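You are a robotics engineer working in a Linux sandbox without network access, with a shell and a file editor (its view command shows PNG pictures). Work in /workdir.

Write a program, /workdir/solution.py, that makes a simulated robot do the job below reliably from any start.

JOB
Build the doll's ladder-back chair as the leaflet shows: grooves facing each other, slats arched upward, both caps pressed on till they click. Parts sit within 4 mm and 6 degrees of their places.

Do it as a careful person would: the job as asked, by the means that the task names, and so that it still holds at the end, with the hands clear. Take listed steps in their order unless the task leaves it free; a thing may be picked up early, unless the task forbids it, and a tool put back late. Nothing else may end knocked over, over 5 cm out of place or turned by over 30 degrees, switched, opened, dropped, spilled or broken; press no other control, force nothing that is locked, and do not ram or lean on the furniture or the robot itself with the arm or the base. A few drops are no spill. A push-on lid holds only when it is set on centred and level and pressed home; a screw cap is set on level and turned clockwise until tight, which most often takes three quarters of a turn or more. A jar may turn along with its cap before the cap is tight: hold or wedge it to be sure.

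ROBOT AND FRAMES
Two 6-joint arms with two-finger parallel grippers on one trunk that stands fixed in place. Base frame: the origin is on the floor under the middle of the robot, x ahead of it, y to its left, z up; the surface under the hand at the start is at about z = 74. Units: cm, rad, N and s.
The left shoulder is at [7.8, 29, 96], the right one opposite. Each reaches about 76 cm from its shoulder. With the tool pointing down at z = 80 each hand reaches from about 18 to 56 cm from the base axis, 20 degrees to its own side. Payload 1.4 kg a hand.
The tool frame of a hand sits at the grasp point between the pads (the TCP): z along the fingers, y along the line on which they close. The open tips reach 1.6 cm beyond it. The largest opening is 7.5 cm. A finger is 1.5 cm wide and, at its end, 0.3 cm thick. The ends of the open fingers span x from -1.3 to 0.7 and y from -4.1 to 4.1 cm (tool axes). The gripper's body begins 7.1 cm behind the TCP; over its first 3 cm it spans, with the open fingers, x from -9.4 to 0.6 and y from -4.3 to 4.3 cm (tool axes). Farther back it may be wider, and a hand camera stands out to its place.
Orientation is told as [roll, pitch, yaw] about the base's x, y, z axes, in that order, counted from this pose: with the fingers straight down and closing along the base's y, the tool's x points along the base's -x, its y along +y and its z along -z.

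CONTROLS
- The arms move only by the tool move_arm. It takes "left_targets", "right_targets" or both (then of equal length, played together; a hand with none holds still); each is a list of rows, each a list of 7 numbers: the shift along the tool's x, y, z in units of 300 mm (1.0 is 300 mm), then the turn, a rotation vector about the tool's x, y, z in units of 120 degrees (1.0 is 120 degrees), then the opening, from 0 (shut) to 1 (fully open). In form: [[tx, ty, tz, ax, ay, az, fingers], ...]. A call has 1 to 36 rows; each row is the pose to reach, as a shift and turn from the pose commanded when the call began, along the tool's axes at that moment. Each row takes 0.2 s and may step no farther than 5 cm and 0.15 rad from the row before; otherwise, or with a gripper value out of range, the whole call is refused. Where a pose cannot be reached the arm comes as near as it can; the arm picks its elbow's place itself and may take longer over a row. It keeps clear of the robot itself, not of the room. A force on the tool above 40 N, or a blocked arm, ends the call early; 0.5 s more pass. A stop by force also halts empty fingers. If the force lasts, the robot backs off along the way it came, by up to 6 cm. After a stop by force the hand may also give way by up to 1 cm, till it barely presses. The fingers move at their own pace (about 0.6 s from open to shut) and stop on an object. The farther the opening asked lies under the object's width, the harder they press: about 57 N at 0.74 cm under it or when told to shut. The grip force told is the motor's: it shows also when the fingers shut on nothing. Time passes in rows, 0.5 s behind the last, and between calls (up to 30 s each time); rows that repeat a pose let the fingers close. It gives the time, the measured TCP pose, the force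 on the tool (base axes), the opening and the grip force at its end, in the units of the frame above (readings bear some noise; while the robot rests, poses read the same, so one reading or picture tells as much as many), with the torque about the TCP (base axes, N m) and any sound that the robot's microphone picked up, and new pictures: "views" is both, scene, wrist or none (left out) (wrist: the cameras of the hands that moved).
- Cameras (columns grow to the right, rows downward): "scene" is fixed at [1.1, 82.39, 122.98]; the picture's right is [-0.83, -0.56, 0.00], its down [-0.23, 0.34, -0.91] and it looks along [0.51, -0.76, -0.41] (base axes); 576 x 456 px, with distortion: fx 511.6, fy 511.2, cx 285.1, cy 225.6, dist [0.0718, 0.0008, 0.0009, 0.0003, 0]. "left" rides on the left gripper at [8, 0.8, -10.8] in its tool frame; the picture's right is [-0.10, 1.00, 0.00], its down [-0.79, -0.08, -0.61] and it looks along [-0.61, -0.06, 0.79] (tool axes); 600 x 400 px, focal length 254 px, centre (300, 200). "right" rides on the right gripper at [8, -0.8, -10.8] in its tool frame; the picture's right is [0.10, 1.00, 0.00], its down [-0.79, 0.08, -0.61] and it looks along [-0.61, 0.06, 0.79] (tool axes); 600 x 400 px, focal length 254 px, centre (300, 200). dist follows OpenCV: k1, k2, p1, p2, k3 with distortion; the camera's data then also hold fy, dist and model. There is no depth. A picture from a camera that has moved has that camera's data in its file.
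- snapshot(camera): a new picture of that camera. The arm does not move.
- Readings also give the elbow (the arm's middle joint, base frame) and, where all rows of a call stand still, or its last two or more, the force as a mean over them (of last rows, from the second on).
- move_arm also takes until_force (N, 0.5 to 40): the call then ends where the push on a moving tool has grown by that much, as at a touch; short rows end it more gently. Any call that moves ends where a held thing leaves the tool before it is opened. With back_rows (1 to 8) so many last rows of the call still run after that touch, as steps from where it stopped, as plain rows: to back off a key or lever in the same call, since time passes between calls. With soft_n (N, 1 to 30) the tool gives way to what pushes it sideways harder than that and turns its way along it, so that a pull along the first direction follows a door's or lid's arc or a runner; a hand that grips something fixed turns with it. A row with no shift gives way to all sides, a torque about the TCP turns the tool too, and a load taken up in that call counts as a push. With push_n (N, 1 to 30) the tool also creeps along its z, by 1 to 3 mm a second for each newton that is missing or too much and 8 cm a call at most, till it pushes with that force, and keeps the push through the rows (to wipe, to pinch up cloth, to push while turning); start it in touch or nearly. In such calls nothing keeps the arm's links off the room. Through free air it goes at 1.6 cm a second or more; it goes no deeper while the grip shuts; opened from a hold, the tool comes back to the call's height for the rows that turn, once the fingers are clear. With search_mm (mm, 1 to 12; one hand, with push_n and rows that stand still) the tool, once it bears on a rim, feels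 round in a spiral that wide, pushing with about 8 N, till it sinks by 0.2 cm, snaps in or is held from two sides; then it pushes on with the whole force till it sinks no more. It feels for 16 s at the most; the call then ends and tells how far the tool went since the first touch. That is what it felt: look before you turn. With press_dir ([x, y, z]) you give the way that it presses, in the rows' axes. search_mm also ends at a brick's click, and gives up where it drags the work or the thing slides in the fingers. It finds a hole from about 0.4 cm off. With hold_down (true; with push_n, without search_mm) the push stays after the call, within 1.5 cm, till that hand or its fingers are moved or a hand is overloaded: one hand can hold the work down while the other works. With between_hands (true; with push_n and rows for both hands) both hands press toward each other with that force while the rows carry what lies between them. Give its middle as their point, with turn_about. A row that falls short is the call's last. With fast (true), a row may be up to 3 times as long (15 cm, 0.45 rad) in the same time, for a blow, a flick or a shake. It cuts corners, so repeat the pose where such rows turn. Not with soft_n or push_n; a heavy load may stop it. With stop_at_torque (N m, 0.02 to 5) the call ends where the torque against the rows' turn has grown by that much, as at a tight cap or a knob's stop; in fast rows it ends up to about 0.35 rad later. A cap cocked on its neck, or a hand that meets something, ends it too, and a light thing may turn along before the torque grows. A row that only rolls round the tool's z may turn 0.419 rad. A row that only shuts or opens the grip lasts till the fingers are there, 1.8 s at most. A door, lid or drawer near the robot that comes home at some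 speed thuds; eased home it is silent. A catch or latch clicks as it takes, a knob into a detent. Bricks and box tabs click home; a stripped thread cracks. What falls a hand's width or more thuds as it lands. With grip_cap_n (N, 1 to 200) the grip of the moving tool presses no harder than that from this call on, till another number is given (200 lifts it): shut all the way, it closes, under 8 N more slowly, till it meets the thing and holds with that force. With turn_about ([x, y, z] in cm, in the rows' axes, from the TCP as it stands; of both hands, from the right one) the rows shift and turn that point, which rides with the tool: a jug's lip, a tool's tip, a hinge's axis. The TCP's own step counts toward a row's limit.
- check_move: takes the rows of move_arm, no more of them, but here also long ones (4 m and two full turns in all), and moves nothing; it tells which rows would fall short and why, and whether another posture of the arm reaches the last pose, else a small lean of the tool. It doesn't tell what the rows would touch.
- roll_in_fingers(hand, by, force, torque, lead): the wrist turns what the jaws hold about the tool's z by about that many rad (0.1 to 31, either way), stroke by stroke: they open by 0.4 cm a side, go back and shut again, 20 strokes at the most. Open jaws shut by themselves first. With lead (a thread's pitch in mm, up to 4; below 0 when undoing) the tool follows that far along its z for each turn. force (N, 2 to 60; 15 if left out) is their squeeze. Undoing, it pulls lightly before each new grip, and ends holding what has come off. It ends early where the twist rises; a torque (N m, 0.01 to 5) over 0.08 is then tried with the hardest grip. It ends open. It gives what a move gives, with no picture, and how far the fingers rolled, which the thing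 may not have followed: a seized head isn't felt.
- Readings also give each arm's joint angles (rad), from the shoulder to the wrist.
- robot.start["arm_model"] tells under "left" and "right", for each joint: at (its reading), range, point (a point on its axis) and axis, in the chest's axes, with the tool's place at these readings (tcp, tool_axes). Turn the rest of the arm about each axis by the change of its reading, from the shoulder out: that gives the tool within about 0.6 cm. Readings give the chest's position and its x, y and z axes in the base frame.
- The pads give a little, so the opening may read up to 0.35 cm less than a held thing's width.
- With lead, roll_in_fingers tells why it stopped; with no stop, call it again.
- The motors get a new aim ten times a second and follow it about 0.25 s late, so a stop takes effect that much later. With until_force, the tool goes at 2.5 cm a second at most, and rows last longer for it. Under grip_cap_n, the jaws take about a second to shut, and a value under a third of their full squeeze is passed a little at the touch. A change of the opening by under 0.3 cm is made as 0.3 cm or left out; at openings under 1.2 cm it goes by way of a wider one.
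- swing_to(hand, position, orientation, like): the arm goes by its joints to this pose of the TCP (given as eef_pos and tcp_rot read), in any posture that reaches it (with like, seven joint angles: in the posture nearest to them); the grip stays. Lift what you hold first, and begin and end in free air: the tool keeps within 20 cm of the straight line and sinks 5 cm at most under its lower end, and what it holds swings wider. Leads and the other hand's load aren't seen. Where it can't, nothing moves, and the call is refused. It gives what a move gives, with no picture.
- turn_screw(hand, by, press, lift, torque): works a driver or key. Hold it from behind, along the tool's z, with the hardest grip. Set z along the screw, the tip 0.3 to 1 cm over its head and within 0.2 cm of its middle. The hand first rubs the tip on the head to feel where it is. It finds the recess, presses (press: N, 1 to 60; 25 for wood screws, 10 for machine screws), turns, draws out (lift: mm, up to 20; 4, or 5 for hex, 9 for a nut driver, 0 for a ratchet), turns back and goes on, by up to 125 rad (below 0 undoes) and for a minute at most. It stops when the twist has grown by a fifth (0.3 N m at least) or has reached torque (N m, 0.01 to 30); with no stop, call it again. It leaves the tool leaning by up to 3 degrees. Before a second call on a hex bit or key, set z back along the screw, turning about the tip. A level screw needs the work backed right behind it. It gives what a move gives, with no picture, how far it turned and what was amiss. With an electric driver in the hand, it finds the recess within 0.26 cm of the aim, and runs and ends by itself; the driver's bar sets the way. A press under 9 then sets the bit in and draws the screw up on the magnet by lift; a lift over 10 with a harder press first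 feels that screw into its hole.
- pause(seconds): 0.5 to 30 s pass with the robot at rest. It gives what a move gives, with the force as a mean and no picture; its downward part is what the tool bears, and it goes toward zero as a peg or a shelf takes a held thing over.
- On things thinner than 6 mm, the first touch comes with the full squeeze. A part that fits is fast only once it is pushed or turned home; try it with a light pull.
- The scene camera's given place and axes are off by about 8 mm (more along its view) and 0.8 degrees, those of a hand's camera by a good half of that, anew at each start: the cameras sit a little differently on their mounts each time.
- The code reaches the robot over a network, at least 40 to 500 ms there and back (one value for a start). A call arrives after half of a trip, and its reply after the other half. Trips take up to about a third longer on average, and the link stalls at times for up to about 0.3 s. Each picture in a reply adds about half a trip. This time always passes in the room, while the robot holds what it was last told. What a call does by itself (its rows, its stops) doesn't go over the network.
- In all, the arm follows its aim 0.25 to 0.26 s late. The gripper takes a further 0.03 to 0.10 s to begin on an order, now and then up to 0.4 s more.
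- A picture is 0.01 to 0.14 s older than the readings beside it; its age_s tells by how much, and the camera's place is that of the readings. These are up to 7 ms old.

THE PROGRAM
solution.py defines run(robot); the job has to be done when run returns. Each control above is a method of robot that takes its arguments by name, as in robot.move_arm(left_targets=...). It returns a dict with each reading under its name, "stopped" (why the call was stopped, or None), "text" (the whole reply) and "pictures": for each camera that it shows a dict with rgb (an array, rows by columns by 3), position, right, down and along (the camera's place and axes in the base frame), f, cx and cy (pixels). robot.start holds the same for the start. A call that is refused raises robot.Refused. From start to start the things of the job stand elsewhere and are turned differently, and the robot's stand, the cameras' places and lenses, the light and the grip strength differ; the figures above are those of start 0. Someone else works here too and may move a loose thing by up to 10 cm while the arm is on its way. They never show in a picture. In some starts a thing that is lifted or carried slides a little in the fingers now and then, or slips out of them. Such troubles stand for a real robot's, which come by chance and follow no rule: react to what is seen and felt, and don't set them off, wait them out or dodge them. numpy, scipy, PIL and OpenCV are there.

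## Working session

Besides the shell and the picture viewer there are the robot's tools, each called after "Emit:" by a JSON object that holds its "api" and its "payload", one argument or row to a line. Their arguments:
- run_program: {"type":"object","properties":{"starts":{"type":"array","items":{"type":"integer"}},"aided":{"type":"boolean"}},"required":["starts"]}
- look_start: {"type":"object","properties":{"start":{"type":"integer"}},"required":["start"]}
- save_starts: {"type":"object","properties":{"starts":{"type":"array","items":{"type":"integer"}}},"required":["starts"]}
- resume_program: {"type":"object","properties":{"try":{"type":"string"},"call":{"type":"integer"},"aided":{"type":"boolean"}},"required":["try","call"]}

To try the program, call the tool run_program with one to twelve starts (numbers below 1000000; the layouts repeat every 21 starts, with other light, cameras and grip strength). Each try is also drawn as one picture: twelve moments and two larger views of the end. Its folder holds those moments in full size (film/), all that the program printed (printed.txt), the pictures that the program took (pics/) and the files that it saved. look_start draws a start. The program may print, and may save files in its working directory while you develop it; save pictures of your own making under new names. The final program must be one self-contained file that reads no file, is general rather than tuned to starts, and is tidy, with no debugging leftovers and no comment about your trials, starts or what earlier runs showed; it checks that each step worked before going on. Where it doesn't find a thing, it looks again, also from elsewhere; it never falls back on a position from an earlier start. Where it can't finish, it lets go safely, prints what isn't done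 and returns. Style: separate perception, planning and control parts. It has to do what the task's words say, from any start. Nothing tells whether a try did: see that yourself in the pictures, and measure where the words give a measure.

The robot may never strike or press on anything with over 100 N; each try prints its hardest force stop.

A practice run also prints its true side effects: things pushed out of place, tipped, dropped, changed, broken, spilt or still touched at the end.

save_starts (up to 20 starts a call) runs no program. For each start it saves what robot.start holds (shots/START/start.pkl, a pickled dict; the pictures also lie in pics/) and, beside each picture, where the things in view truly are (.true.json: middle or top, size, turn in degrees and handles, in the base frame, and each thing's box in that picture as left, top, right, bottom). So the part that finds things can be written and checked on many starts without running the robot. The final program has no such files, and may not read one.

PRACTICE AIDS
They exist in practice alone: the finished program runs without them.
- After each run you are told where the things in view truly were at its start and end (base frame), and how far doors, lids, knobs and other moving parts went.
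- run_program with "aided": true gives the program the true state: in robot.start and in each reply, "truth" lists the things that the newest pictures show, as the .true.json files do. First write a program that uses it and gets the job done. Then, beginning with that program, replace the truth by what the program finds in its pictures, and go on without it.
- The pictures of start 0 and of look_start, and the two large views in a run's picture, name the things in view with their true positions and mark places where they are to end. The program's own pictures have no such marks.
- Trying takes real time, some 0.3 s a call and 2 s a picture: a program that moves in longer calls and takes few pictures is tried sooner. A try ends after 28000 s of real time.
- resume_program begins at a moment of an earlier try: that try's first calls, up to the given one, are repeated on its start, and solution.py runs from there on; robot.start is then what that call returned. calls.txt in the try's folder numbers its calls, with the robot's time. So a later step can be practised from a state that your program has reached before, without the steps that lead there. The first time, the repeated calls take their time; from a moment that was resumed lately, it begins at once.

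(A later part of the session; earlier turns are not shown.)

```bash
cd /workdir && cat src/p3a_kin.py src/p3b_planner.py
```

```text
# =============================================================================
# Planning
# =============================================================================

class Kinematics:
    """One arm: a swivel, three parallel hinges, a wrist hinge and a roll."""

    AXES = (Z, Y, Y, Y, X, Z)
    STIFFNESS = 100 * np.array([80.0, 80.0, 80.0, 10.0, 10.0, 10.0])    # N cm per rad

    def __init__(self, start, side):
        model, joints = start['arm_model'][side], [0, 1, 3, 4, 5, 6]
        chest = pose(np.array(start['chest axes']).T, start['chest position'])
        points = apply(chest, np.array(model['point'])[joints])
        axes = np.array(model['axis'])[joints] @ chest[:3, :3].T
        tool = chest @ from_twist(to_twist(pose(np.array(model['tool_axes']).T, model['tcp'])))
        wrist = points[5] + axes[5] * (axes[5] @ (points[4] - points[5]))
        self.base = np.r_[points[0, :2], points[1, 2]]
        chain = np.array([self.base, points[1], points[2], points[3], wrist])
        self.lengths = np.linalg.norm(np.diff(chain, axis=0), axis=1)
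        out, upper, fore, drop = self.lengths
        self.links = [shift(*self.base), shift(x=out), shift(z=upper), shift(z=fore), shift(z=-drop), shift()]
        self.tool = FINGERS_DOWN @ shift(*-apply(inverse(tool), wrist))
        q = self.joints(tool)
        signs = np.sign([F[:3, :3] @ own @ given for F, own, given in zip(self.frames(q), self.AXES, axes)])
        spans = np.array(model['range'])[joints] - np.array(model['at'])[joints, None]
        self.low, self.high = np.sort(q[:, None] + signs[:, None] * spans).T
        self.low[1] = max(self.low[1], -1.0)        # leaning back farther, the arm meets the trunk

    def frames(self, q):
        steps = (link @ from_twist(np.r_[0, 0, 0, axis * angle]) for link, axis, angle in zip(self.links, self.AXES, q))
        return list(itertools.accumulate(steps, np.matmul))

    def tcp(self, q):
        return self.frames(q)[-1] @ self.tool

    def joints(self, tcp):
        """Joint angles for a pose; the arm is straight where it is too far off."""
        out, upper, fore, drop = self.lengths
        wrist = shift(*-self.base) @ tcp @ inverse(self.tool)
        swivel = heading(wrist[:3, 3])
        W = turn(Z, -swivel) @ wrist
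        pitch = np.arctan2(W[0, 2], W[2, 2])
        hinge, roll = -np.arcsin(np.clip(W[1, 2], -1, 1)), np.arctan2(W[1, 0], W[1, 1])
        x, z = W[0, 3] + drop * np.sin(pitch) - out, W[2, 3] + drop * np.cos(pitch)
        elbow = np.arccos(np.clip((x * x + z * z - upper ** 2 - fore ** 2) / (2 * upper * fore), -1, 1))
        shoulder = np.arctan2(x, z) - np.arctan2(fore * np.sin(elbow), upper + fore * np.cos(elbow))
        return np.array([np.radians(swivel), shoulder, elbow, pitch - shoulder - elbow, hinge, roll])

    def slack(self, tcp):
        """How far (rad) the pose lies inside the joints' ranges."""
        q = self.joints(tcp)
        return min((q - self.low).min(), (self.high - q).min(), q[2] - 0.4, 1.25 - abs(q[4]))

    def within_range(self, q):
        return np.clip(q, np.maximum(self.low + 0.06, [-9, -9, 0.5, -9, -9, -9]), self.high - 0.06)

    def give(self, q, force, point):
        """How far the joints' aims must lead for the hand to push with a force at a point."""
        torques = [np.cross(point - F[:3, 3], force) @ F[:3, :3] @ axis for F, axis in zip(self.frames(q), self.AXES)]
        return np.array(torques) / self.STIFFNESS

    def outward(self, point):
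        """The heading from the shoulder to a point."""
        return heading(np.asarray(point)[:2] - self.base[:2])


# The tool's pose in the part's frame, the width held, the opening beforehand, how much it is disliked,
# and how far the shutting fingers lean the part over.
Grasp = namedtuple('Grasp', 'T width opening cost lean', defaults=[np.eye(4)])


def tips_at(point, yaw, pitch):
    """The tool's pose with the lowest corner of the fingertips at the height of a point, and centred over it."""
    return tool_pose(np.add(point, 0.6 * abs(np.sin(np.radians(pitch))) * Z), yaw, pitch) @ shift(z=-1.6)


def grasps_for(kind):
    """The grasps from above, by which a part is put in and pressed home."""
    if kind == 'frame':
        rims = [((m * 4.43, -0.7), 90, 1.15) for m in (-1, 1)] + [((0, -3.97), 0, 0.8), ((0, 3.26), 0, 2.22)]
        return [Grasp(tips_at((*spot, RECESS_Z + 0.06), yaw + flip, pitch), width, width + 2.2, abs(pitch - 14) / 20)
                for spot, yaw, width in rims for flip in (0, 180) for pitch in (8, 20, 32)]
    if kind == 'post':
        return [Grasp(tool_pose((0, 0, 10.2), yaw, pitch), 1.5, 4.2, abs(pitch - 34) / 12 + (yaw != 180))
                for yaw in (0, 90, 180, 270) for pitch in (34, 42, 50)]
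    if kind == 'slat':
        return [Grasp(way @ tips_at((0.5, 0, 1.8), 0, pitch), 0.4, 2.6, pitch / 20 + abs(lean) / 2, turn(X, lean))
                for way in EITHER_WAY for pitch in (15, 22, 29, 36, 43) for lean in (0, -6, 6, -12, 12)]
    if kind == 'cap':
        return [Grasp(tool_pose(BALL_Z * Z, yaw, pitch) @ shift(x=0.15, z=-0.6), 1.85, 4.0, abs(pitch - 25) / 20)
                for yaw in range(0, 360, 20) for pitch in (15, 25, 35, 45)]
    return [Grasp(way @ tips_at((0, 0, 0.75), 0, pitch), 5.5, 7.5, abs(pitch - 10) / 20)
            for way in EITHER_WAY for pitch in (-20, -10, 0, 10, 20, 30)]


def side_grasps_for(kind):
    """The grasps by which a part that lies on its side is taken up."""
    if kind == 'cap':
        return [Grasp(tool_pose(BALL_Z * Z, yaw, pitch) @ shift(x=0.15, z=-1.0), 1.85, 4.0, 2 + pitch / 30)
                for yaw in range(0, 360, 20) for pitch in (70, 80, 90, 100)]
    if kind == 'post':
        spots = [roll @ shift(z=height) @ turn(Y, 90) @ way for roll in turned(90) for height in (3.2, 5) for way in EITHER_WAY]
        width, depth, most_lean = 1.5, 0.55, 15
    elif kind == 'slat':
        flank = shift(1.9, 0, slat_band(1.9).mean()) @ turn(Y, 28)
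        spots = [way @ flank @ turn(X, face) for way in EITHER_WAY for face in (-90, 90)]
        width, depth, most_lean = 1.1, 0.2, 8
    else:
        return []
    return [Grasp(spot @ tips_at(-depth * Z, 0, pitch), width, width + 1.8, abs(pitch) / 15 + abs(lean) / 4,
                  spot @ turn(X, lean) @ inverse(spot))
            for spot in spots for pitch in (-15, 0, 15, 30) for lean in (0, -most_lean, most_lean)]


def held_from_above(part):
    return tilt(part.T) > 120


def pokes_at(point):
    """The ways of setting the shut fingertips on a point of a part."""
    return [Grasp(tips_at(point, yaw, pitch), 0.0, 0.0, pitch / 30) for yaw in (0, 90, 180, 270) for pitch in (10, 25, 40)]


class Mating:
    """A point of a held part and the opening in the chair that it has to enter.

    `attitude` is the part's turn relative to the frame; `mouth` is a point of the part `host`.
    """

    def __init__(self, part, tip, attitude, host, mouth):
        self.part, self.tip, self.attitude = part, np.array(tip, float), attitude
        self.host, self.mouth = host, mouth

    @property
    def opening(self):
        """The opening's pose, level and turned as the chair is."""
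        return shift(*apply(self.host.world, self.mouth)) @ turn(Z, heading(self.host.lineage[-1].world[:3, 0]))

    @property
    def offset(self):
        return apply(inverse(self.opening) @ self.part.world, self.tip)

    def tool(self, x=0.0, y=0.0, z=0.0):
        """The pose of the tool that gives the tip this offset from the opening."""
        return self.opening @ shift(x, y, z) @ self.attitude @ shift(*-self.tip) @ inverse(self.part.T)


class Planner:
    """Chooses places, grasps, viewpoints and paths that are in reach and clear of things."""

    ROOM_TO_WORK, ROOM_TO_PASS = 1.0, 2.6
    TRUNK = corners([9], range(-12, 13, 4), range(80, 130, 4))

    def __init__(self, start, scene):
        self.scene = scene
        self.arms = {side: Kinematics(start, side) for side in SIDES}

    def as_read(self, side, tcp):
        """What the readings will say when the tool truly is at a pose."""
        hand = self.scene.hands[side]
        return tcp @ hand.read.seen_from(hand.tcp)

    def slack(self, side, *poses):
        return min(self.arms[side].slack(self.as_read(side, tcp)) for tcp in poses) - 0.05

    def forearm(self, side, tcp):
        """Points on the arm's middle line, from the elbow to the wrist."""
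        arm = self.arms[side]
        elbow, hinge, wrist = (F[:3, 3] for F in arm.frames(arm.joints(tcp))[2:5])
        return np.vstack([np.linspace(elbow, hinge, 8), np.linspace(hinge, wrist, 3)])

    def obstacles(self, side, with_other_hand=True):
        """Points on all that a hand could run into, and the extra berth that each one gets."""
        other = self.scene.hands[other_side(side)]
        groups = [(self.TRUNK, 0.0)]
        groups += [(apply(thing.world, thing.shape.skin), 0.0) for thing in self.scene.known()
                   if not thing.held or (with_other_hand and other.tcp in thing.lineage)]
        if with_other_hand:
            groups += [(apply(node.world, node.shape.skin), 2.0) for node in other.fingers + [other.palm]]
            groups.append((self.forearm(other_side(side), other.tcp.world), 6.0))
        return np.vstack([points for points, _ in groups]), np.concatenate([np.full(len(p), berth) for p, berth in groups])

    def clearance(self, side, tcp, obstacles, width=None, loaded=False):
        """The room round a hand at a pose. Fingers and their load need 1 cm less, which is credited to them."""
        hand, (points, berths) = self.scene.hands[side], obstacles
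        width = hand.width if width is None else width
        bodies = [(tcp, hand.palm.shape, 0.0)]
        bodies += [(tcp @ shift(y=m * width / 2), finger.shape, 1.0) for m, finger in zip((-1, 1), hand.fingers)]
        if loaded:
            bodies += [(tcp @ thing.seen_from(hand.tcp), thing.shape, 1.0) for thing in self.scene.family(hand.tcp)]
        room = (cdist(self.forearm(side, tcp), points) - berths).min() - 4.5
        for T, shape, credit in bodies:
            vertices, local = apply(T, shape.vertices), apply(inverse(T), points)
            room = min(room, credit + (vertices[:, 2] - self.scene.ground(vertices)).min())
            near = np.linalg.norm(local - shape.centre, axis=1) < shape.radius + berths + 4
            if near.any():
                room = min(room, credit + (shape.distance(local[near]) - berths[near]).min())
        return min(room, 4.0)

    def _through(self, side, stops):
        """Closely spaced poses along straight lines in joint space."""
        arm, poses = self.arms[side], []
        error = inverse(self.as_read(side, np.eye(4)))
        joints = [arm.joints(self.as_read(side, stop)) for stop in stops]
        joints[1:-1] = [arm.within_range(q) for q in joints[1:-1]]
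        for a, b in zip(joints, joints[1:]):
            distance, angle = gap(arm.tcp(a), arm.tcp(b))
            count = int(np.ceil(max(distance / 2.2, angle / 5.5, np.abs(b - a).max() / 0.12)))
            poses += [arm.tcp(q) @ error for q in np.linspace(a, b, count + 1)[1:]]
        return poses or [stops[-1]]

    def path(self, side, goal, width=None):
        """Poses that take a hand and its load to a goal, over or round what is in the way."""
        hand, obstacles = self.scene.hands[side], self.obstacles(side)
        start, width = hand.tcp.world, max(hand.width, width or 0.0)
        ends = [(T[:3, 3], self.clearance(side, T, obstacles, width, True)) for T in (start, goal)]

        def shortfall(T):
            needed = min([self.ROOM_TO_PASS] + [room - 0.4 + 0.1 * np.linalg.norm(T[:3, 3] - at) for at, room in ends])
            return needed - self.clearance(side, T, obstacles, width, True)

        def drawn_back(T, level, back):
            inward = unit(np.r_[self.arms[side].base[:2] - T[:2, 3], 0])
            return shift(*(back * inward + max(0.0, level - T[2, 3]) * Z)) @ T

        low, high = sorted([start[2, 3], goal[2, 3]])
        routes = [[start, goal]]
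        for level, back in itertools.product([low + 4, low + 9] + list(np.arange(high, 117, 4)), (0, 7, 14)):
            tops = [drawn_back(T, level, back) for T in (start, goal)]
            routes += [[start, *tops, goal], [start, raised(start, 3), *tops, raised(goal, 3), goal]][:1 + bool(back)]
        routes.sort(key=lambda stops: sum(gap(a, b)[0] for a, b in zip(stops, stops[1:])))
        best, least = None, 1.0
        for stops in routes:
            poses, worst = self._through(side, stops), 0.0
            for T in poses:
                worst = max(worst, shortfall(T))
                if worst >= least:
                    break
            else:
                best, least = poses, worst
                if worst == 0:
                    break
        if best is None:
            raise Trouble(f'the {side} hand has no free way')
        return best

    def lookout(self, side, number=0):
        """Poses high over a hand's own side from which it overlooks the table; the first is its resting place."""
        x, y, z, yaw, pitch = [(28, 26, 104, -6, 13), (30, 38, 102, 14, 0), (30, 17, 103, 5, 0), (37, 22, 103, 15, 26)][number]
        m = 1 if side == 'left' else -1
        return tool_pose((x, m * y, z), m * yaw, pitch)

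    def viewpoint(self, side, points, elevation, across=None):
        """A pose from which a shut hand's camera sees the points and the chair, as square to the heading `across` as may be."""
        hand, target = self.scene.hands[side], np.mean(points, 0)
        obstacles, outward = self.obstacles(side), self.arms[side].outward(target)
        blockers = [node for node in self.scene.blockers() if node.parent is not hand.tcp]
        seat = apply(self.scene.frame.world, corners((-5, 5), (-4, 4), [SEAT_Z]))
        options = []
        for bearing, dip, distance, aside, above in itertools.product(
                outward + np.arange(-75, 76, 12.5), elevation + np.array([-10, 0, 12]), (16, 19, 22, 26), (-30, 0, 30), (2, 14, 26)):
            eye = target - distance * (turn(Z, bearing) @ turn(Y, dip))[:3, 0]
            tcp = tool_pose(eye, bearing + aside, 52 + above - dip) @ shift(*-hand.camera.T[:3, 3])
            cost = distance + abs(dip - elevation) / 5 + abs(bearing + aside - outward) / 25 + np.linalg.norm(eye - hand.camera.position) / 20
            if aside or above > 10:
                options.append((cost + (0 if across is None else 14 * abs(np.cos(np.radians(bearing - across)))), eye, tcp))
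        best, least = self.lookout(side), np.inf
        for cost, eye, tcp in sorted(options, key=lambda option: option[0]):
            if cost < least and self.slack(side, tcp) > 0.05 and eye[0] > 17:
                x, y, depth = apply(inverse(tcp @ hand.camera.T), seat).T
                cost += 25 * hidden(eye, points, blockers).mean() + 8 * np.mean((abs(x) > 1.1 * depth) | (abs(y) > 0.72 * depth))
                if cost < least and self.clearance(side, tcp, obstacles, 0.0) > 3.2:
                    best, least = tcp, cost
        return best

    def site(self):
        """A free spot between the boards where both arms can work on the chair; where it stands, if that is nearly as good."""
        spots = corners(np.arange(33, 45, 0.5), np.arange(-14, 14.1, 0.5), [TABLE_Z])
        cost = np.hypot(spots[:, 0] - 35.5, spots[:, 1] - 1) / 2
        for thing in self.scene.known():
            if self.scene.frame not in thing.lineage and not thing.held:
                room = thing.shape.distance(apply(inverse(thing.world), spots + 0.5 * Z))
                cost += 6 * np.maximum(0, 8.5 - room) + (thing.kind != 'board') * 0.5 * np.maximum(0, 13 - room)
        here = np.r_[self.scene.frame.position[:2], TABLE_Z]
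        nearby = cost[np.linalg.norm(spots - here, axis=1) < 1.5]
        return here if nearby.min(initial=np.inf) < cost.min() + 1.5 else spots[cost.argmin()]

    def chair_heading(self, spot, for_posts):
        """For the posts the chair faces the robot; later its back lies in line with the left arm."""
        out = (spot - self.arms['left'].base)[:2]
        return -90.0 if for_posts else heading(out) + np.degrees(np.arcsin(SOCKET_Y / np.linalg.norm(out)))

    def strain(self, side, tcp, leeway=0.0):
        """Grows as a pose nears the joints' ends, lies far out or leans out of the arm's plane; infinite out of reach."""
        arm, slack = self.arms[side], self.slack(side, tcp, raised(tcp, 5)) + leeway
        if slack <= 0:
            return np.inf
        return 0.2 / (slack + 0.05) + np.linalg.norm(tcp[:2, 3] - arm.base[:2]) / 15 + abs(arm.joints(tcp)[4])

    def pick_cost(self, side, part, grasp, obstacles):
        """How awkward it is to take a part so; infinite if it can't be done."""
        tcp = part.world @ grasp.lean @ grasp.T
        strain = self.strain(side, tcp) if tcp[2, 2] < -0.5 else np.inf
        if strain == np.inf or self.clearance(side, raised(tcp, 0.3), obstacles, grasp.opening) < self.ROOM_TO_WORK:
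            return np.inf
        room_above = self.clearance(side, raised(tcp, 2.5), obstacles, grasp.opening)
        return grasp.cost + strain + 2 * max(0, 2.2 - room_above) + 3 * abs(tcp[2, 1])

    def picks(self, part, grasps):
        """The cost, hand and grasp of each way in which an empty hand can take a part, the easiest first."""
        options = []
        for side, hand in self.scene.hands.items():
            if not self.scene.family(hand.tcp):
                obstacles = self.obstacles(side, False)
                options += [(self.pick_cost(side, part, grasp, obstacles), side, grasp) for grasp in grasps]
        return sorted((option for option in options if option[0] < np.inf), key=lambda option: option[0])

    def best_place(self, side, grasp, places, leeway=0.0):
        """The cost and number of the place to which a hand most easily brings what it holds so."""
        obstacles = self.obstacles(side, False)
        for strain, number in sorted((self.strain(side, place @ grasp.T, leeway / 10), n) for n, place in enumerate(places)):
            if strain < np.inf and self.clearance(side, places[number] @ grasp.T, obstacles, grasp.width + 0.8) > self.ROOM_TO_WORK - leeway:
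                return 2 * strain, number
        return np.inf, None

    def transfer(self, part, grasps, places):
        """The best hand and grasp to take a part to one of the places; None if there is none."""
        best, least = None, np.inf
        for cost, side, grasp in self.picks(part, grasps):
            cost += self.best_place(side, grasp, places)[0] if cost + 4 < least else np.inf
            if cost < least:
                best, least = (side, grasp), cost
        return best

    def _room_between(self, giver, held, grasp):
        """The room between two hands on one part."""
        giving, taking = self.scene.hands[giver], self.scene.hands[other_side(giver)]
        points = np.vstack([apply(held @ node.T, node.shape.skin) for node in giving.fingers + [giving.palm]])
        points = apply(inverse(grasp.T), points)
        rooms = [finger.shape.distance(points - m * width / 2 * Y).min()
                 for m, finger in zip((-1, 1), taking.fingers) for width in (grasp.width, grasp.opening)]
        return min(rooms + [taking.palm.shape.distance(points).min() - 1])

    def meeting(self, giver, part, grasps):
        """Where one hand can hold out a part for the other: the giver's pose and the taker's grasp, or None."""
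        taker, held, options = other_side(giver), inverse(part.T), []
        grasps = [grasp for grasp in grasps if gap(grasp.lean, np.eye(4))[1] < 1 and self._room_between(giver, held, grasp) > 0.45]
        m = 1 if taker == 'left' else -1
        for _ in range(6000 * bool(grasps)):
            grasp = grasps[self.scene.random.integers(len(grasps))]
            *position, yaw, pitch, roll = self.scene.random.uniform((30, -22, 88, -20, 0, -100), (55, 22, 112, 110, 85, 100))
            taking = tool_pose(position, -m * yaw, pitch) @ turn(Z, roll)
            giving = taking @ inverse(grasp.T) @ held
            cost = self.strain(giver, giving) if giving[2, 2] < 0.2 else np.inf
            if cost < np.inf:
                cost += self.strain(taker, taking) + self.strain(taker, taking @ shift(z=-5)) + grasp.cost + position[2] / 8
                options.append((cost, giving, taking, grasp))
        obstacles = self.obstacles(giver, False)
        for cost, giving, taking, grasp in sorted(options, key=lambda option: option[0]):
            ends = ((giver, giving), (taker, taking), (taker, taking @ shift(z=-5)))
            if cost < np.inf and min(self.clearance(side, tcp, obstacles, grasp.opening, True) for side, tcp in ends) > 3.5 \
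                    and cdist(self.forearm(giver, giving), self.forearm(taker, taking)).min() > 14:
                return giving, grasp
        return None

    def resting_place(self, side, part):
        """A pose in which a hand lays its part on a free bit of the table, as low as may be."""
        obstacles, options = self.obstacles(side, False), []
        for x, y, pitch in itertools.product(range(32, 54, 3), range(-45, 46, 3), (-15, 0, 15, 25)):
            tcp = tool_pose((x, y, 0), self.arms[side].outward((x, y)), pitch)
            vertices = apply(tcp @ part.T, part.shape.vertices)
            tcp = raised(tcp, (self.scene.ground(vertices) - vertices[:, 2]).max())
            strain = self.strain(side, tcp)
            if strain < np.inf:
                room = self.clearance(side, raised(tcp, 1.5), obstacles, loaded=True)
                options.append((strain + 3 * apply(tcp @ part.T, part.shape.centre)[2] - 10 * room, tcp))
        return min(options, key=lambda option: option[0])[1]

    @staticmethod
    def slide(start, spot, angle, share=1.0):
        """A thing's pose on its level way to a spot while it turns by an angle."""
        return shift(*share * (spot - start[:3, 3])) @ about(start[:3, 3], turn(Z, share * angle)) @ start

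    def shove(self, part, grasps, goal):
        """The hand, grasp and turn that bring a part to a goal's spot, turned as far toward the goal as one grasp can."""
        wanted, options = heading((goal @ inverse(part.world))[:3, 0]), []
        for cost, side, grasp in self.picks(part, grasps):
            obstacles = self.obstacles(side, False)
            for whole in (wanted, wanted - np.copysign(360, wanted)):
                for angle in np.linspace(whole, 0, 2 + int(abs(whole) / 15)):
                    way = [self.slide(part.world, goal[:3, 3], angle, share) @ grasp.T for share in (1, 0.8, 0.6, 0.4, 0.2)]
                    if all(self.strain(side, tcp) < np.inf for tcp in way) \
                            and self.clearance(side, raised(way[0], 1), obstacles, grasp.opening) > 0.9:
                        left_over = abs(whole - angle)
                        options.append((cost + 5 * (left_over > 0) + left_over / 20, side, grasp, angle))
                        break
        if not options:
            raise Trouble(f'no hand can take the {part.kind} as it lies')
        return min(options, key=lambda option: option[0])[1:]
```

```bash
cd /workdir && cat src/p4_control.py src/p5_handling.py
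```

```text
# =============================================================================
# Control
# =============================================================================

class Arm:
    """Drives one soft-jointed arm. Goals are true poses of the tool, as the scene estimates them."""

    WIDEST = 7.5
    RUN_UP = np.array([0.018, 0.028, 0.02, 0.025, 0.022, 0.025])

    def __init__(self, robot, side, planner):
        self.robot, self.side, self.planner = robot, side, planner
        self.scene, self.model = planner.scene, planner.arms[side]
        self.hand = self.scene.hands[side]
        self.reply = robot.start
        self.aim = self.hand.read.T         # the commanded pose
        self.opening = self.WIDEST          # the commanded opening
        self.clicked = False                # whether something was heard to click home
        self.lead = np.zeros(6)             # how far the joints' aims lie ahead of where they come to rest

    @property
    def tcp(self):
        return self.hand.tcp.world

    @property
    def load(self):
        return next((thing for thing in self.scene.things if thing.parent is self.hand.tcp), None)

    @property
    def empty(self):
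        return self.hand.width < 0.15

    @property  #DEV
    def force(self):  #DEV
        return np.array(self.reply.get(self.side + '_mean force', self.reply[self.side + '_contact_force']))  #DEV
  #DEV
    def _play(self, aims, openings=None, **options):
        """Runs through commanded poses, one each 0.2 s unless a step is too long for that."""
        rows, last = [], self.aim
        for aim, opening in zip(aims, [self.opening] * len(aims) if openings is None else openings):
            distance, angle = gap(last, aim)
            count = int(max(distance / 4.5, angle / 8)) + 1
            rows += [(between(last, aim, (k + 1) / count), opening) for k in range(count)]
            last = aim
        while rows:
            batch = list(itertools.takewhile(lambda row: gap(self.aim, row[0])[1] < 115, rows[:36]))
            rows = rows[len(batch):]
            units = np.repeat([30, np.radians(120)], 3)
            targets = [np.r_[to_twist(inverse(self.aim) @ aim) / units, opening / self.WIDEST].tolist() for aim, opening in batch]
            self.reply = self.robot.move_arm(**{self.side + '_targets': targets}, **options)
            self.scene.follow(self.reply, self.side)
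            self.aim, self.opening = batch[-1]
            self.clicked |= bool(re.search(r'heard:.*(snap|click)', self.reply['text']))
            if self.reply['stopped']:
                self.aim = self.hand.read.T
                raise Trouble(self.reply['stopped'])
            if self.load and self.empty:
                raise Trouble(f'the {self.load.kind} has slipped out')

    def _joints_for(self, tcp):
        return self.model.joints(self.planner.as_read(self.side, tcp)) + self.lead

    def _aims(self, joints):
        return [self.model.tcp(np.clip(q, self.model.low + 0.015, self.model.high - 0.015)) for q in joints]

    def follow(self, poses, opening=None):
        self.opening = self.opening if opening is None else opening
        self._play(self._aims([self._joints_for(T) for T in poses + poses[-1:]]))

    def travel(self, goal, opening=None):
        """Goes to a goal on a path that is clear."""
        self.follow(self.planner.path(self.side, goal, opening), opening)

    def glide(self, goal, step=0.5):
        """Goes straight to a goal."""
        start, end = self.model.joints(self.aim), self._joints_for(goal)
        distance, angle = gap(self.aim, self.model.tcp(end))
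        shares = np.linspace(0, 1, int(max(distance, angle / 3) / step) + 2)[1:]
        line = [self.model.joints(between(self.model.tcp(start), self.model.tcp(end), share)) for share in shares]
        self._play(self._aims(line + [end]))

    def settle(self, goal, trust=1.0, up=Z):
        """Comes down on a goal with every joint from the same side as ever, so that friction and play repeat.

        What the joints then still trail by is learnt, as far as `trust` says.
        """
        end = self._joints_for(goal)
        above = self._joints_for(shift(*up) @ goal) - end
        sense = np.where(np.abs(above) > 1e-3, np.sign(above), 1)
        sense[4] = -1
        run_up = sense * np.maximum(np.abs(above), self.RUN_UP)
        top = self.model.tcp(end + run_up)
        way_up = [between(self.aim, top, share) for share in np.linspace(0, 1, int(gap(self.aim, top)[0]) + 2)[1:]]
        self._play(self._aims([self.model.joints(T) for T in way_up] + [end + k * run_up for k in (1, 0.7, 0.4, 0.2, 0.07, 0, 0)]))
        self.lead += trust * (self.model.joints(self.aim) - self.model.joints(self.hand.read.T) - self.lead)

    def press(self, point, *stages):
        """Leans on what the tool touches at a point. Each stage is a pose of the tool and the force to push with there."""
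        joints = [self.model.joints(self.aim)]
        for goal, force in stages:
            end = self._joints_for(goal)
            end = end + self.model.give(end, force, point)
            joints += list(np.linspace(joints[-1], end, int(np.abs(end - joints[-1]).max() / 0.012) + 2)[1:])
        self._play(self._aims(joints[1:] + joints[-1:]))

    def grip(self, width):
        """Shuts the fingers, slowly till they are about to touch."""
        openings = list(np.arange(width + 0.1, self.opening - 0.3, 0.5)[::-1]) + [0.0] * 2
        self._play([self.aim] * len(openings), openings)

    def open(self, opening):
        self._play([self.aim] * 2, [opening] * 2)

    def snapshot(self):
        self.scene.see(self.side, self.robot.snapshot(camera=self.side)['pictures'][self.side])


class Handler:
    """What the two arms can do together: look for things, take them, pass them on and put them in."""

    def __init__(self, robot):
        self.scene = Scene(robot.start)
        self.planner = Planner(robot.start, self.scene)
        self.arms = {side: Arm(robot, side, self.planner) for side in SIDES}
        self.frame = self.scene.frame

    def other(self, arm):
        return self.arms[other_side(arm.side)]

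    # ---- Looking

    def look(self, arms=None, things=None):
        """Takes pictures and updates the scene. Returns the things that are not where they were thought to be."""
        for arm in arms or self.arms.values():
            if arm.side not in self.scene.views:
                arm.snapshot()
        astray = self.scene.track(things or self.scene.known())
        if astray: DBG('astray', [t.kind for t in astray], *self.scene.report)  #DEV
        return astray

    def observe(self, arm, touched=0.0):
        """Looks at the part in a hand and at the chair with both cameras; a touch may have shifted them."""
        scene = self.scene
        scene.loosen(self.frame, touched * spread(0, 0, 0.04, 0.6, 0.6))
        scene.loosen(arm.hand.tcp, touched * loose(0.1, 0.5))
        for thing in [self.frame, arm.load] + scene.fitted(scene.posts):
            scene.jolt(thing, touched)
        return self.look(things=scene.family(self.frame) + [arm.load]) & {self.frame, arm.load}

    def verify(self, arm, touched=0.0):
        for thing in self.observe(arm, touched):
            raise Trouble(f'the {thing.kind} is not where it was')

    def search(self, wanted, goals, least):
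        """Takes each hand to a goal and looks from there for the wanted things. Tells whether all are known then."""
        scene = self.scene
        for arm in self.arms.values():
            self.reach(arm, goals(arm), 0.0)
        for thing in self.look() & set(wanted + scene.boards):
            if not thing.held:
                scene.forget(thing)
        for thing in wanted:
            if not thing.known and thing.parent is None and (scene.boards[0].known or thing is scene.boards[0]):
                demand = min(least, scene.SURE_MATCH) if thing.kind in ('board', 'frame') else least
                found = scene.find(thing, 14, demand) or scene.find(thing, np.inf, demand)
                DBG('find', thing.kind, found, thing.centre, heading(thing.world[:3, 0]), tilt(thing.world))
        return all(thing.known for thing in wanted)

    def survey(self, wanted):
        """Looks over the table, from more places and with less demand if need be, till the wanted things are found."""
        planner = self.planner

        def close_by(arm):
            missed = next(thing for thing in wanted if not thing.known)
            if arm.load or missed.centre[2] < TABLE_Z:
                return planner.lookout(arm.side)
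            return planner.viewpoint(arm.side, np.r_[missed.centre[:2], TABLE_Z + 1.5] + circle(4, 0, 6), 55)

        lookouts = [lambda arm, number=number: planner.lookout(arm.side, number) for number in range(4)]
        for least, goals in itertools.product((0.57, 0.48), lookouts[:1] + [close_by] + lookouts[1:]):
            if self.search(wanted, goals, least):
                return
        raise Trouble('could not find the ' + ', '.join(thing.kind for thing in wanted if not thing.known))

    def watch(self, worker, points, elevation):
        """Brings the idle hand's camera to where it sees the points from the side."""
        arm = self.other(worker)
        across = heading(np.mean(points, 0) - worker.hand.camera.position)
        arm.travel(self.planner.viewpoint(arm.side, points, elevation, across), 0.0)

    # ---- Taking and putting down

    def rest(self, arm):
        goal = self.planner.lookout(arm.side)
        if gap(arm.tcp, goal)[0] > 4:
            arm.travel(goal)

    def reach(self, arm, goal, opening=None):
        """Takes a hand to a goal; the other one steps back first if it is in the way."""
        planner = self.planner
        rooms = [planner.clearance(arm.side, T, planner.obstacles(arm.side, both), opening, True)
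                 for T in (goal, between(arm.tcp, goal, 0.5)) for both in (True, False)]
        if any(shared < min(alone, planner.ROOM_TO_PASS) for shared, alone in (rooms[:2], rooms[2:])):
            self.rest(self.other(arm))
        arm.travel(goal, opening)

    def approach(self, arm, part, grasp):
        """Steers a hand by sight to just short of a grasp. Tells whether the part was still there."""
        scene, T = self.scene, grasp.lean @ grasp.T
        up = -(part.world @ T)[:3, 2] if part.held else Z

        def short_by(distance):
            return shift(*distance * up) @ part.world @ T

        rise = 4.5 if part.held else part.vertices[:, 2].max() + 3.2 - short_by(0)[2, 3]
        if part.held:
            arm.travel(short_by(rise + 1), grasp.opening)
        else:
            self.reach(arm, short_by(rise + 1), grasp.opening)
            scene.jolt(part.lineage[-1])
        arm.settle(short_by(rise), up=up)
        for _ in range(5):
            if part in self.look([arm]):
                return False
            miss = np.abs(to_twist(inverse(short_by(0.4)) @ arm.tcp)[:3])
            DBG('approach', part.kind, tw(inverse(short_by(0.4)) @ arm.tcp), *scene.report)
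            if (miss < (0.22, 0.12, 0.22)).all():
                break
            arm.settle(short_by(0.4), 0.7, up)
        return True

    def pick(self, arm, part, grasp, lift):
        """Takes a part from where it rests, or out of the other hand."""
        scene, giver = self.scene, self.other(arm) if part.held else None
        if not self.approach(arm, part, grasp):
            if not part.held:
                scene.decoys.append(part.centre)
                scene.forget(part)
            raise Trouble(f'the {part.kind} is not where it was')
        goal = part.world @ grasp.lean @ grasp.T
        tip = apply(goal, 1.6 * Z)
        arm.glide(raised(goal, -0.25 * (tip[2] < scene.ground(tip) + 0.25)), 0.2)
        off = to_twist(inverse(goal) @ arm.tcp) * (1, 0, 1, 0, 1, 0)
        arm.grip(grasp.width)
        DBG('grip', arm.hand.width, arm.force, off)
        if abs(arm.hand.width - grasp.width) > 0.35 or arm.empty:
            arm.open(grasp.opening)
            raise Trouble(f'the fingers did not close on the {part.kind}')
        scene.put(part, arm.hand.tcp, inverse(grasp.T @ from_twist(off)), scene.IN_HAND, arm.tcp)
        if giver:
            giver.open(giver.hand.width + 1.0)
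            giver.glide(giver.tcp @ shift(z=-5), 1.0)
            self.rest(giver)
        elif lift:
            arm.glide(raised(arm.tcp, lift + 1.3))

    def hand_over(self, giver, targets):
        """Passes a part to the other hand, if possible so that it can then go to one of the targets."""
        planner, part, taker = self.planner, giver.load, self.other(giver)
        grasps = grasps_for(part.kind)
        useful = [grasp for grasp in grasps if planner.best_place(taker.side, grasp, targets)[1] is not None]
        meeting = planner.meeting(giver.side, part, useful) or planner.meeting(giver.side, part, grasps + side_grasps_for(part.kind))
        if meeting is None:
            self.lay_down(giver)
            raise Trouble(f'the {part.kind} has to be taken anew')
        DBG('hand over', giver.side, meeting[0][:3, 3], planner.arms[giver.side].joints(meeting[0]), tw(meeting[1].T))
        self.rest(taker)
        giver.travel(meeting[0])
        self.scene.jolt(part, 3)
        self.look([giver])
        self.pick(taker, part, meeting[1], 0)

    def take(self, part, targets, lift):
        """Gets a part into a hand that can bring it to one of the targets. Gives that arm and the target's number."""
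        planner, side_grasps = self.planner, side_grasps_for(part.kind)
        for _ in range(7):
            arm = next((arm for arm in self.arms.values() if arm.load is part), None)
            if arm:
                number = planner.best_place(arm.side, Grasp(inverse(part.T), arm.hand.width, 0, 0), targets, 0.5)[1]
                if number is not None and (held_from_above(part) or part.kind == 'cap'):
                    return arm, number
                self.hand_over(arm, targets)
            elif choice := planner.transfer(part, grasps_for(part.kind) + side_grasps * (part.kind == 'cap'), targets):
                DBG(part.kind, choice[0], tw(choice[1].T), tilt(choice[1].lean))
                self.pick(self.arms[choice[0]], part, choice[1], lift)
            elif not (picks := planner.picks(part, side_grasps)):
                raise Trouble(f'no hand can take the {part.kind} as it lies')
            elif part.kind == 'cap':
                angle = planner.arms[picks[0][1]].outward(part.position) - heading(part.world[:3, 2])
                self.shove(part, side_grasps, about(part.centre, turn(Z, angle)) @ part.world)
            else:
                self.pick(self.arms[picks[0][1]], part, picks[0][2], lift)
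        raise Trouble(f'no hand gets a good hold of the {part.kind}')

    def let_go(self, arm, parent, T, doubt, room=2.0):
        part = arm.load
        self.scene.put(part, parent, T, doubt)
        arm.open(min(arm.hand.width + room, arm.WIDEST))

    def shove(self, part, grasps, goal):
        """Carries a thing low over the table to a goal's spot, and turns it toward the goal."""
        side, grasp, angle = self.planner.shove(part, grasps, goal)
        DBG('shove', side, grasp.T[:3, 3], angle, goal[:2, 3])
        arm, slide, rest = self.arms[side], self.planner.slide, part.world

        def set_down(T):
            return slide(rest, np.r_[T[:2, 3], rest[2, 3]], heading((T @ inverse(rest))[:3, 0]))

        self.pick(arm, part, grasp, 1.0)
        self.rest(self.other(arm))
        count = int(max(gap(rest, goal)[0] / 1.2, abs(angle) / 5)) + 2
        way = [slide(set_down(part.world), goal[:3, 3], angle, share) @ inverse(part.T) for share in np.linspace(0, 1, count)]
        arm.follow([raised(T, 1.8) for T in way])
        arm.settle(raised(way[-1], 0.8))
        arm.glide(raised(way[-1], -0.1), 0.25)
        self.let_go(arm, None, set_down(part.world), spread())
        self.scene.jolt(part, 1.5)
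        arm.glide(raised(arm.tcp, 4), 1.0)
        if part in self.look([arm]):
            raise Trouble(f'the {part.kind} is not where it was put')

    def lay_down(self, arm):
        """Leaves the part in a hand on a free bit of the table."""
        part = arm.load
        goal = self.planner.resting_place(arm.side, part)
        self.reach(arm, raised(goal, 3))
        arm.settle(raised(goal, 1.5))
        arm.glide(goal, 0.25)
        self.let_go(arm, None, part.world, spread())
        self.scene.forget(part)
        arm.glide(raised(arm.tcp, 6), 1.0)

    # ---- Putting in

    def offer(self, arm, mating, elevation):
        """Carries a part to above its opening and sets the other hand to watch."""
        self.look([arm], [mating.part])
        self.reach(arm, mating.tool(z=3.5))
        self.watch(arm, apply(mating.opening, corners((-0.5, 0.5), (-0.5, 0.5), (0.1, 1.5))), elevation)
        arm.settle(mating.tool(z=2.4))
        self.scene.jolt(mating.part, 3)
        self.scene.jolt(self.frame)
        self.look()
        DBG('offer', mating.offset, tw(mating.part.T), *self.scene.report)
        self.verify(arm)
        arm.settle(mating.tool(z=1.0), 0.6)
        self.verify(arm, 0.3)
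        DBG('offer', mating.offset, *self.scene.report)

    def engage(self, arm, matings, wiggle=0.0):
        """Lowers a part till each of its points in turn has entered its opening, and tries anew where one lands on a rim."""
        for attempt in range(14):
            arm.settle(matings[0].tool(z=0.45), 0.35)
            self.verify(arm, 1.0 if attempt else 0.3)
            DBG('hover', matings[0].offset, tw(inverse(matings[0].tool()) @ arm.tcp)[3:], min(self.scene.report, key=lambda r: r[3:]))
            if np.abs(matings[0].offset[:2]).max() > 0.22:
                continue
            for mating, depth in zip(matings, (0.5, 0.7)):
                heights = np.arange(0.3, -depth, -0.035 if wiggle else -0.2)
                arm.follow([mating.tool(wiggle * np.sin(1.1 * k), wiggle * np.cos(1.45 * k), z) for k, z in enumerate(heights)]
                           + [mating.tool(z=-depth)])
                self.verify(arm, 1.0)
                DBG('DOWN', mating.offset, arm.force, min(self.scene.report, key=lambda r: r[3:]))
                if mating.offset[2] > -0.2 or np.abs(mating.offset[:2]).max() > 0.45:
                    break
            else:
                return
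        raise Trouble(f'the {arm.load.kind} does not go in')
```

```bash
cd /workdir && cat src/p6_job.py
```

```text
# =============================================================================
# The job
# =============================================================================

class Builder(Handler):
    """Carries out the leaflet's steps and checks each of them."""

    PATIENCE = 6            # setbacks before it gives up
    NEAR, SQUARE = 0.3, 4.0  # how close to its place a part has to be seen

    def __init__(self, robot):
        super().__init__(robot)
        self.done = []

    def to_do(self):
        """The parts that are not yet done, in the leaflet's order; of like ones, any that is under way comes first."""
        scene = self.scene
        return [part for parts in (scene.posts, scene.slats, scene.caps, [scene.pad])
                for part in sorted(parts, key=lambda part: (not part.held, not scene.fitted([part]), part.parent is not None))
                if part not in self.done]

    def sits(self, part):
        distance, angle = self.scene.misfit(part)
        DBG('sits', part.kind, distance, angle, *self.scene.report)
        return distance < self.NEAR and angle < self.SQUARE

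    def place_chair(self, for_posts):
        """Sets the chair where both arms can work on it."""
        for _ in range(5):
            spot = self.planner.site()
            goal = shift(*spot) @ turn(Z, self.planner.chair_heading(spot, for_posts))
            distance, angle = gap(self.frame.world, goal)
            if distance < 1.5 and angle < (20 if self.done else 8):
                return
            self.shove(self.frame, grasps_for('frame'), goal)
        raise Trouble('the chair does not come to stand where it should')

    def withdraw(self, arm, way):
        """Takes an opened hand away from the chair and looks how that stands."""
        scene = self.scene
        arm.glide(shift(*way) @ arm.tcp, 1.2)
        scene.put(self.frame, None, on_table(self.frame.world), flat(0.4, 3))
        for post in scene.fitted(scene.posts):
            scene.jolt(post)
        return self.look()

    def fit_post(self, post):
        inside, places = bool(self.scene.fitted([post])), [place for _, place in self.scene.places(post)]
        arm, number = self.take(post, [self.frame.world @ place for place in places], 0 if inside else 3.0)
        place = places[number]
        mating = Mating(post, (0, 0, 0), pose(place[:3, :3], 0), self.frame, place[:3, 3] + TENON * Z)
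        if not inside:
            self.offer(arm, mating, 35)
            self.engage(arm, [mating], 0.3)
        for force in (2, 5, 9, 14):
            arm.press(post.position, (mating.tool(z=-TENON), -force * Z))
            self.observe(arm, 1.0)
            DBG('seat', mating.offset, arm.force)
            if mating.offset[2] < 0.12 - TENON:
                break
        if self.scene.fitted(self.scene.posts) and not inside:
            self.swing_chair(arm)
        self.let_go(arm, self.frame, place, spread(0.02, 0.02, 0.2, 0.7, 0.7, 1.5), 2.8)
        if post in self.withdraw(arm, 8.5 * Z) or not self.sits(post):
            raise Trouble('the post is not home in its socket')

    def swing_chair(self, arm):
        """Turns the chair for the slats, by the post in hand."""
        start, spot = on_table(self.frame.world), self.planner.site()
        angle = wrap(self.planner.chair_heading(spot, False) - heading(start[:3, 0]))
        self.rest(self.other(arm))
        hold = inverse(start) @ arm.tcp
        arm.follow([self.planner.slide(start, spot, angle, share) @ hold for share in np.linspace(0, 1, 16)])
        self.scene.put(self.frame, None, on_table(arm.tcp @ inverse(hold)), flat(0.6, 3))

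    def face_chair(self):
        """Brings the right hand's camera square before the chair's back."""
        back = apply(self.frame.world, [apply(rung, (x, -1, 2)) for rung in RUNGS for x in (-2.5, 2.5)])
        self.reach(self.arms['right'], self.planner.viewpoint('right', back, 25, heading(self.frame.world[:3, 0])), 0.0)
        return back

    def fit_slat(self, slat):
        scene = self.scene
        if scene.fitted([slat]):
            self.face_chair()
        else:
            self.thread_slat(slat)
        for _ in range(3):
            slat.known = False
            self.look()
            if scene.choose(slat, scene.in_grooves(slat))[0] < scene.FAIR_MATCH:
                scene.forget(slat)
                raise Trouble('the slat is not in the grooves')
            if self.sits(slat):
                return
            self.push_home(slat, slat_band(0)[1] * Z)
            self.face_chair()
        raise Trouble('the slat sticks in the grooves')

    def thread_slat(self, slat):
        """Enters a slat's ends into the grooves, one after the other, and slides it down as far as the hand can follow."""
        scene, rung = self.scene, self.scene.places(slat)[0][1]
        arm, number = self.take(slat, [self.frame.world @ GROOVES_TOP @ way for way in EITHER_WAY], 2.0)
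        way = EITHER_WAY[number]
        ahead = int(np.sign((way @ inverse(slat.T))[0, 2]))
        matings = []
        for m in (ahead, -ahead):
            post, = (post for post in scene.posts if post.T[0, 3] * m > 0)
            matings.append(Mating(slat, apply(way, m * SLAT_END * X), turn(Y, 6 * ahead) @ way, post, (0.72, 0, POST_TOP)))
        self.offer(arm, matings[0], 25)
        self.engage(arm, matings)
        sliding = Mating(slat, (0, 0, 0), way, self.frame, GROOVES_TOP[:3, 3])
        obstacles = self.planner.obstacles(arm.side, False)
        depths = np.linspace(1.0, GROOVES_TOP[2, 3] - rung[2, 3], 30)
        depth = max([1.0, *itertools.takewhile(lambda d: self.planner.clearance(arm.side, sliding.tool(z=-d), obstacles) > 1.3, depths)])
        arm.glide(sliding.tool(z=-1.0))
        arm.glide(sliding.tool(z=-depth))
        self.observe(arm, 1.0)
        DBG('slid', depth, sliding.offset, arm.force)
        self.let_go(arm, self.frame, rung @ way, spread(0.05, 0.05, 0.1, 0.7, 0.7, 0.7), 1.6)
        slat.known = False
        self.withdraw(arm, (depth + 1.5) * Z)

    def push_home(self, part, point):
        """Pushes a part in the chair down to its place with the shut fingertips."""
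        host, place = self.scene.places(part)[0]
        part.known = False
        choice = self.planner.transfer(part, pokes_at(point), [host.world @ place])
        part.known = True
        if choice is None:
            raise Trouble(f'no hand gets at the {part.kind}')
        arm, poke = self.arms[choice[0]], choice[1]
        DBG('poke', arm.side, tw(poke.T))
        self.approach(arm, part, poke)
        start, goal = arm.tcp, raised(host.world @ place @ poke.T, -0.4)
        arm.glide(goal, 0.3)
        arm.press(apply(goal, 1.6 * Z), (goal, -3 * Z))
        part.known = False
        self.withdraw(arm, start[:3, 3] + 2 * Z - arm.tcp[:3, 3])

    def fit_cap(self, cap):
        inside, places = bool(self.scene.fitted([cap])), self.scene.places(cap)
        arm, number = self.take(cap, [post.world @ place for post, place in places], 0 if inside else 2.0)
        post, place = places[number]
        mating = Mating(cap, (0, 0, 0), turn(Z, heading((post.T @ place)[:3, 0])), post, PIN_TOP * Z)
        if not inside:
            self.offer(arm, mating, 15)
            self.engage(arm, [mating])
        arm.clicked = False
        for force in (4, 8, 12, 15, 18, 22, 26, 30) if held_from_above(cap) else ():
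            arm.press(cap.position, (mating.tool(z=POST_TOP - PIN_TOP), -force * Z))
            if arm.clicked:
                break
            self.observe(arm, 1.0)
            DBG('press', force, mating.offset, arm.force, tilt(cap.seen_from(post)), tilt(self.frame.world))
        arm.press(cap.position, (mating.tool(z=POST_TOP - PIN_TOP), 0 * Z))
        self.let_go(arm, post, place, spread(0.03, 0.03, 0.1, 1, 1))
        if cap in self.withdraw(arm, 4 * Z):
            raise Trouble('the cap is not on its pin')
        if not arm.clicked:
            raise Trouble('the cap has yet to be pressed home')

    def fit_pad(self, pad):
        front, lean = (0, RECESS_Y[0] + 0.3, SEAT_Z), turn(X, 15)
        arm, number = self.take(pad, [self.frame.world @ shift(*front) @ lean @ shift(y=PAD_Y) @ way for way in EITHER_WAY], 2.0)
        way = EITHER_WAY[number]
        mating = Mating(pad, apply(way, -PAD_Y * Y), lean @ way, self.frame, front)
        self.offer(arm, mating, 40)
        self.engage(arm, [mating], 0.2)
        arm.glide(mating.tool(y=-0.35, z=-0.4), 0.15)
        start, forward = arm.tcp, -mating.opening[:3, 1]
        self.let_go(arm, self.frame, SEAT @ way, spread(0.05, 0.1, 0.2, 4, 1, 1), 0.8)
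        self.scene.loosen(self.frame, flat(0.4, 3))  #DEV
        self.look()  #DEV
        DBG('placed', tw(inverse(SEAT @ way) @ pad.T), *self.scene.report)
        arm.follow([shift(*0.5 * forward) @ start], arm.WIDEST)
        arm.glide(shift(*(0.7 * forward - 0.8 * Z)) @ start, 0.2)
        arm.glide(shift(*(1.4 * forward - 0.8 * Z)) @ start, 0.15)
        arm.glide(shift(*(0.8 * forward - 0.6 * Z)) @ start, 0.3)
        self.scene.put(pad, self.frame, SEAT @ way, spread(0.15, 0.15, 0.2, 4, 3, 2))
        if pad in self.withdraw(arm, -4 * arm.tcp[:3, 2]) or not self.sits(pad):
            raise Trouble('the pad does not lie flat in the seat')

    def inspect(self):
        """Looks the chair over from two sides, with the hands off it."""
        self.watch(self.arms['right'], self.face_chair(), 30)
        for part in self.done:
            self.scene.loosen(part, loose(0.1, 1))
        astray = self.look()
        for part in self.done:
            if part in astray or (part.kind != 'cap' and not self.sits(part)):
                self.done.remove(part)
                raise Trouble(f'the {part.kind} has left its place')

    def back_off(self):
        """After a setback: notes what the hands have lost, and lifts them clear."""
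        for arm in self.arms.values():
            if arm.load and (arm.empty or 'left the tool' in (arm.reply['stopped'] or '')):
                self.scene.forget(arm.load)
            if arm.load is self.frame:
                self.lay_down(arm)
            if self.planner.clearance(arm.side, arm.tcp, self.planner.obstacles(arm.side, False), loaded=True) < 3.0:
                arm.glide(raised(arm.tcp, 4), 1.0)

    def work(self):
        """Goes on from wherever the job stands till it is finished."""
        scene = self.scene
        steps = {'post': self.fit_post, 'slat': self.fit_slat, 'cap': self.fit_cap, 'pad': self.fit_pad}
        self.survey(scene.boards + [self.frame] + self.to_do())
        while self.to_do():
            part = self.to_do()[0]
            self.place_chair(part.kind == 'post')
            steps[part.kind](part)
            self.done.append(part)
        self.inspect()

    def build(self):
        self.scene.calibrate()
        for setbacks in range(self.PATIENCE):
            try:
                if setbacks:
                    self.back_off()
                self.work()
                break
            except Trouble as trouble:
                DBG('TROUBLE', trouble)
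                print(f'Setback: {trouble}.')
        for arm in self.arms.values():
            self.rest(arm)
        print('Not done: ' + ', '.join(part.kind for part in self.to_do()) + '.' if self.to_do() else 'The chair is built.')


def run(robot):
    Builder(robot).build()
```

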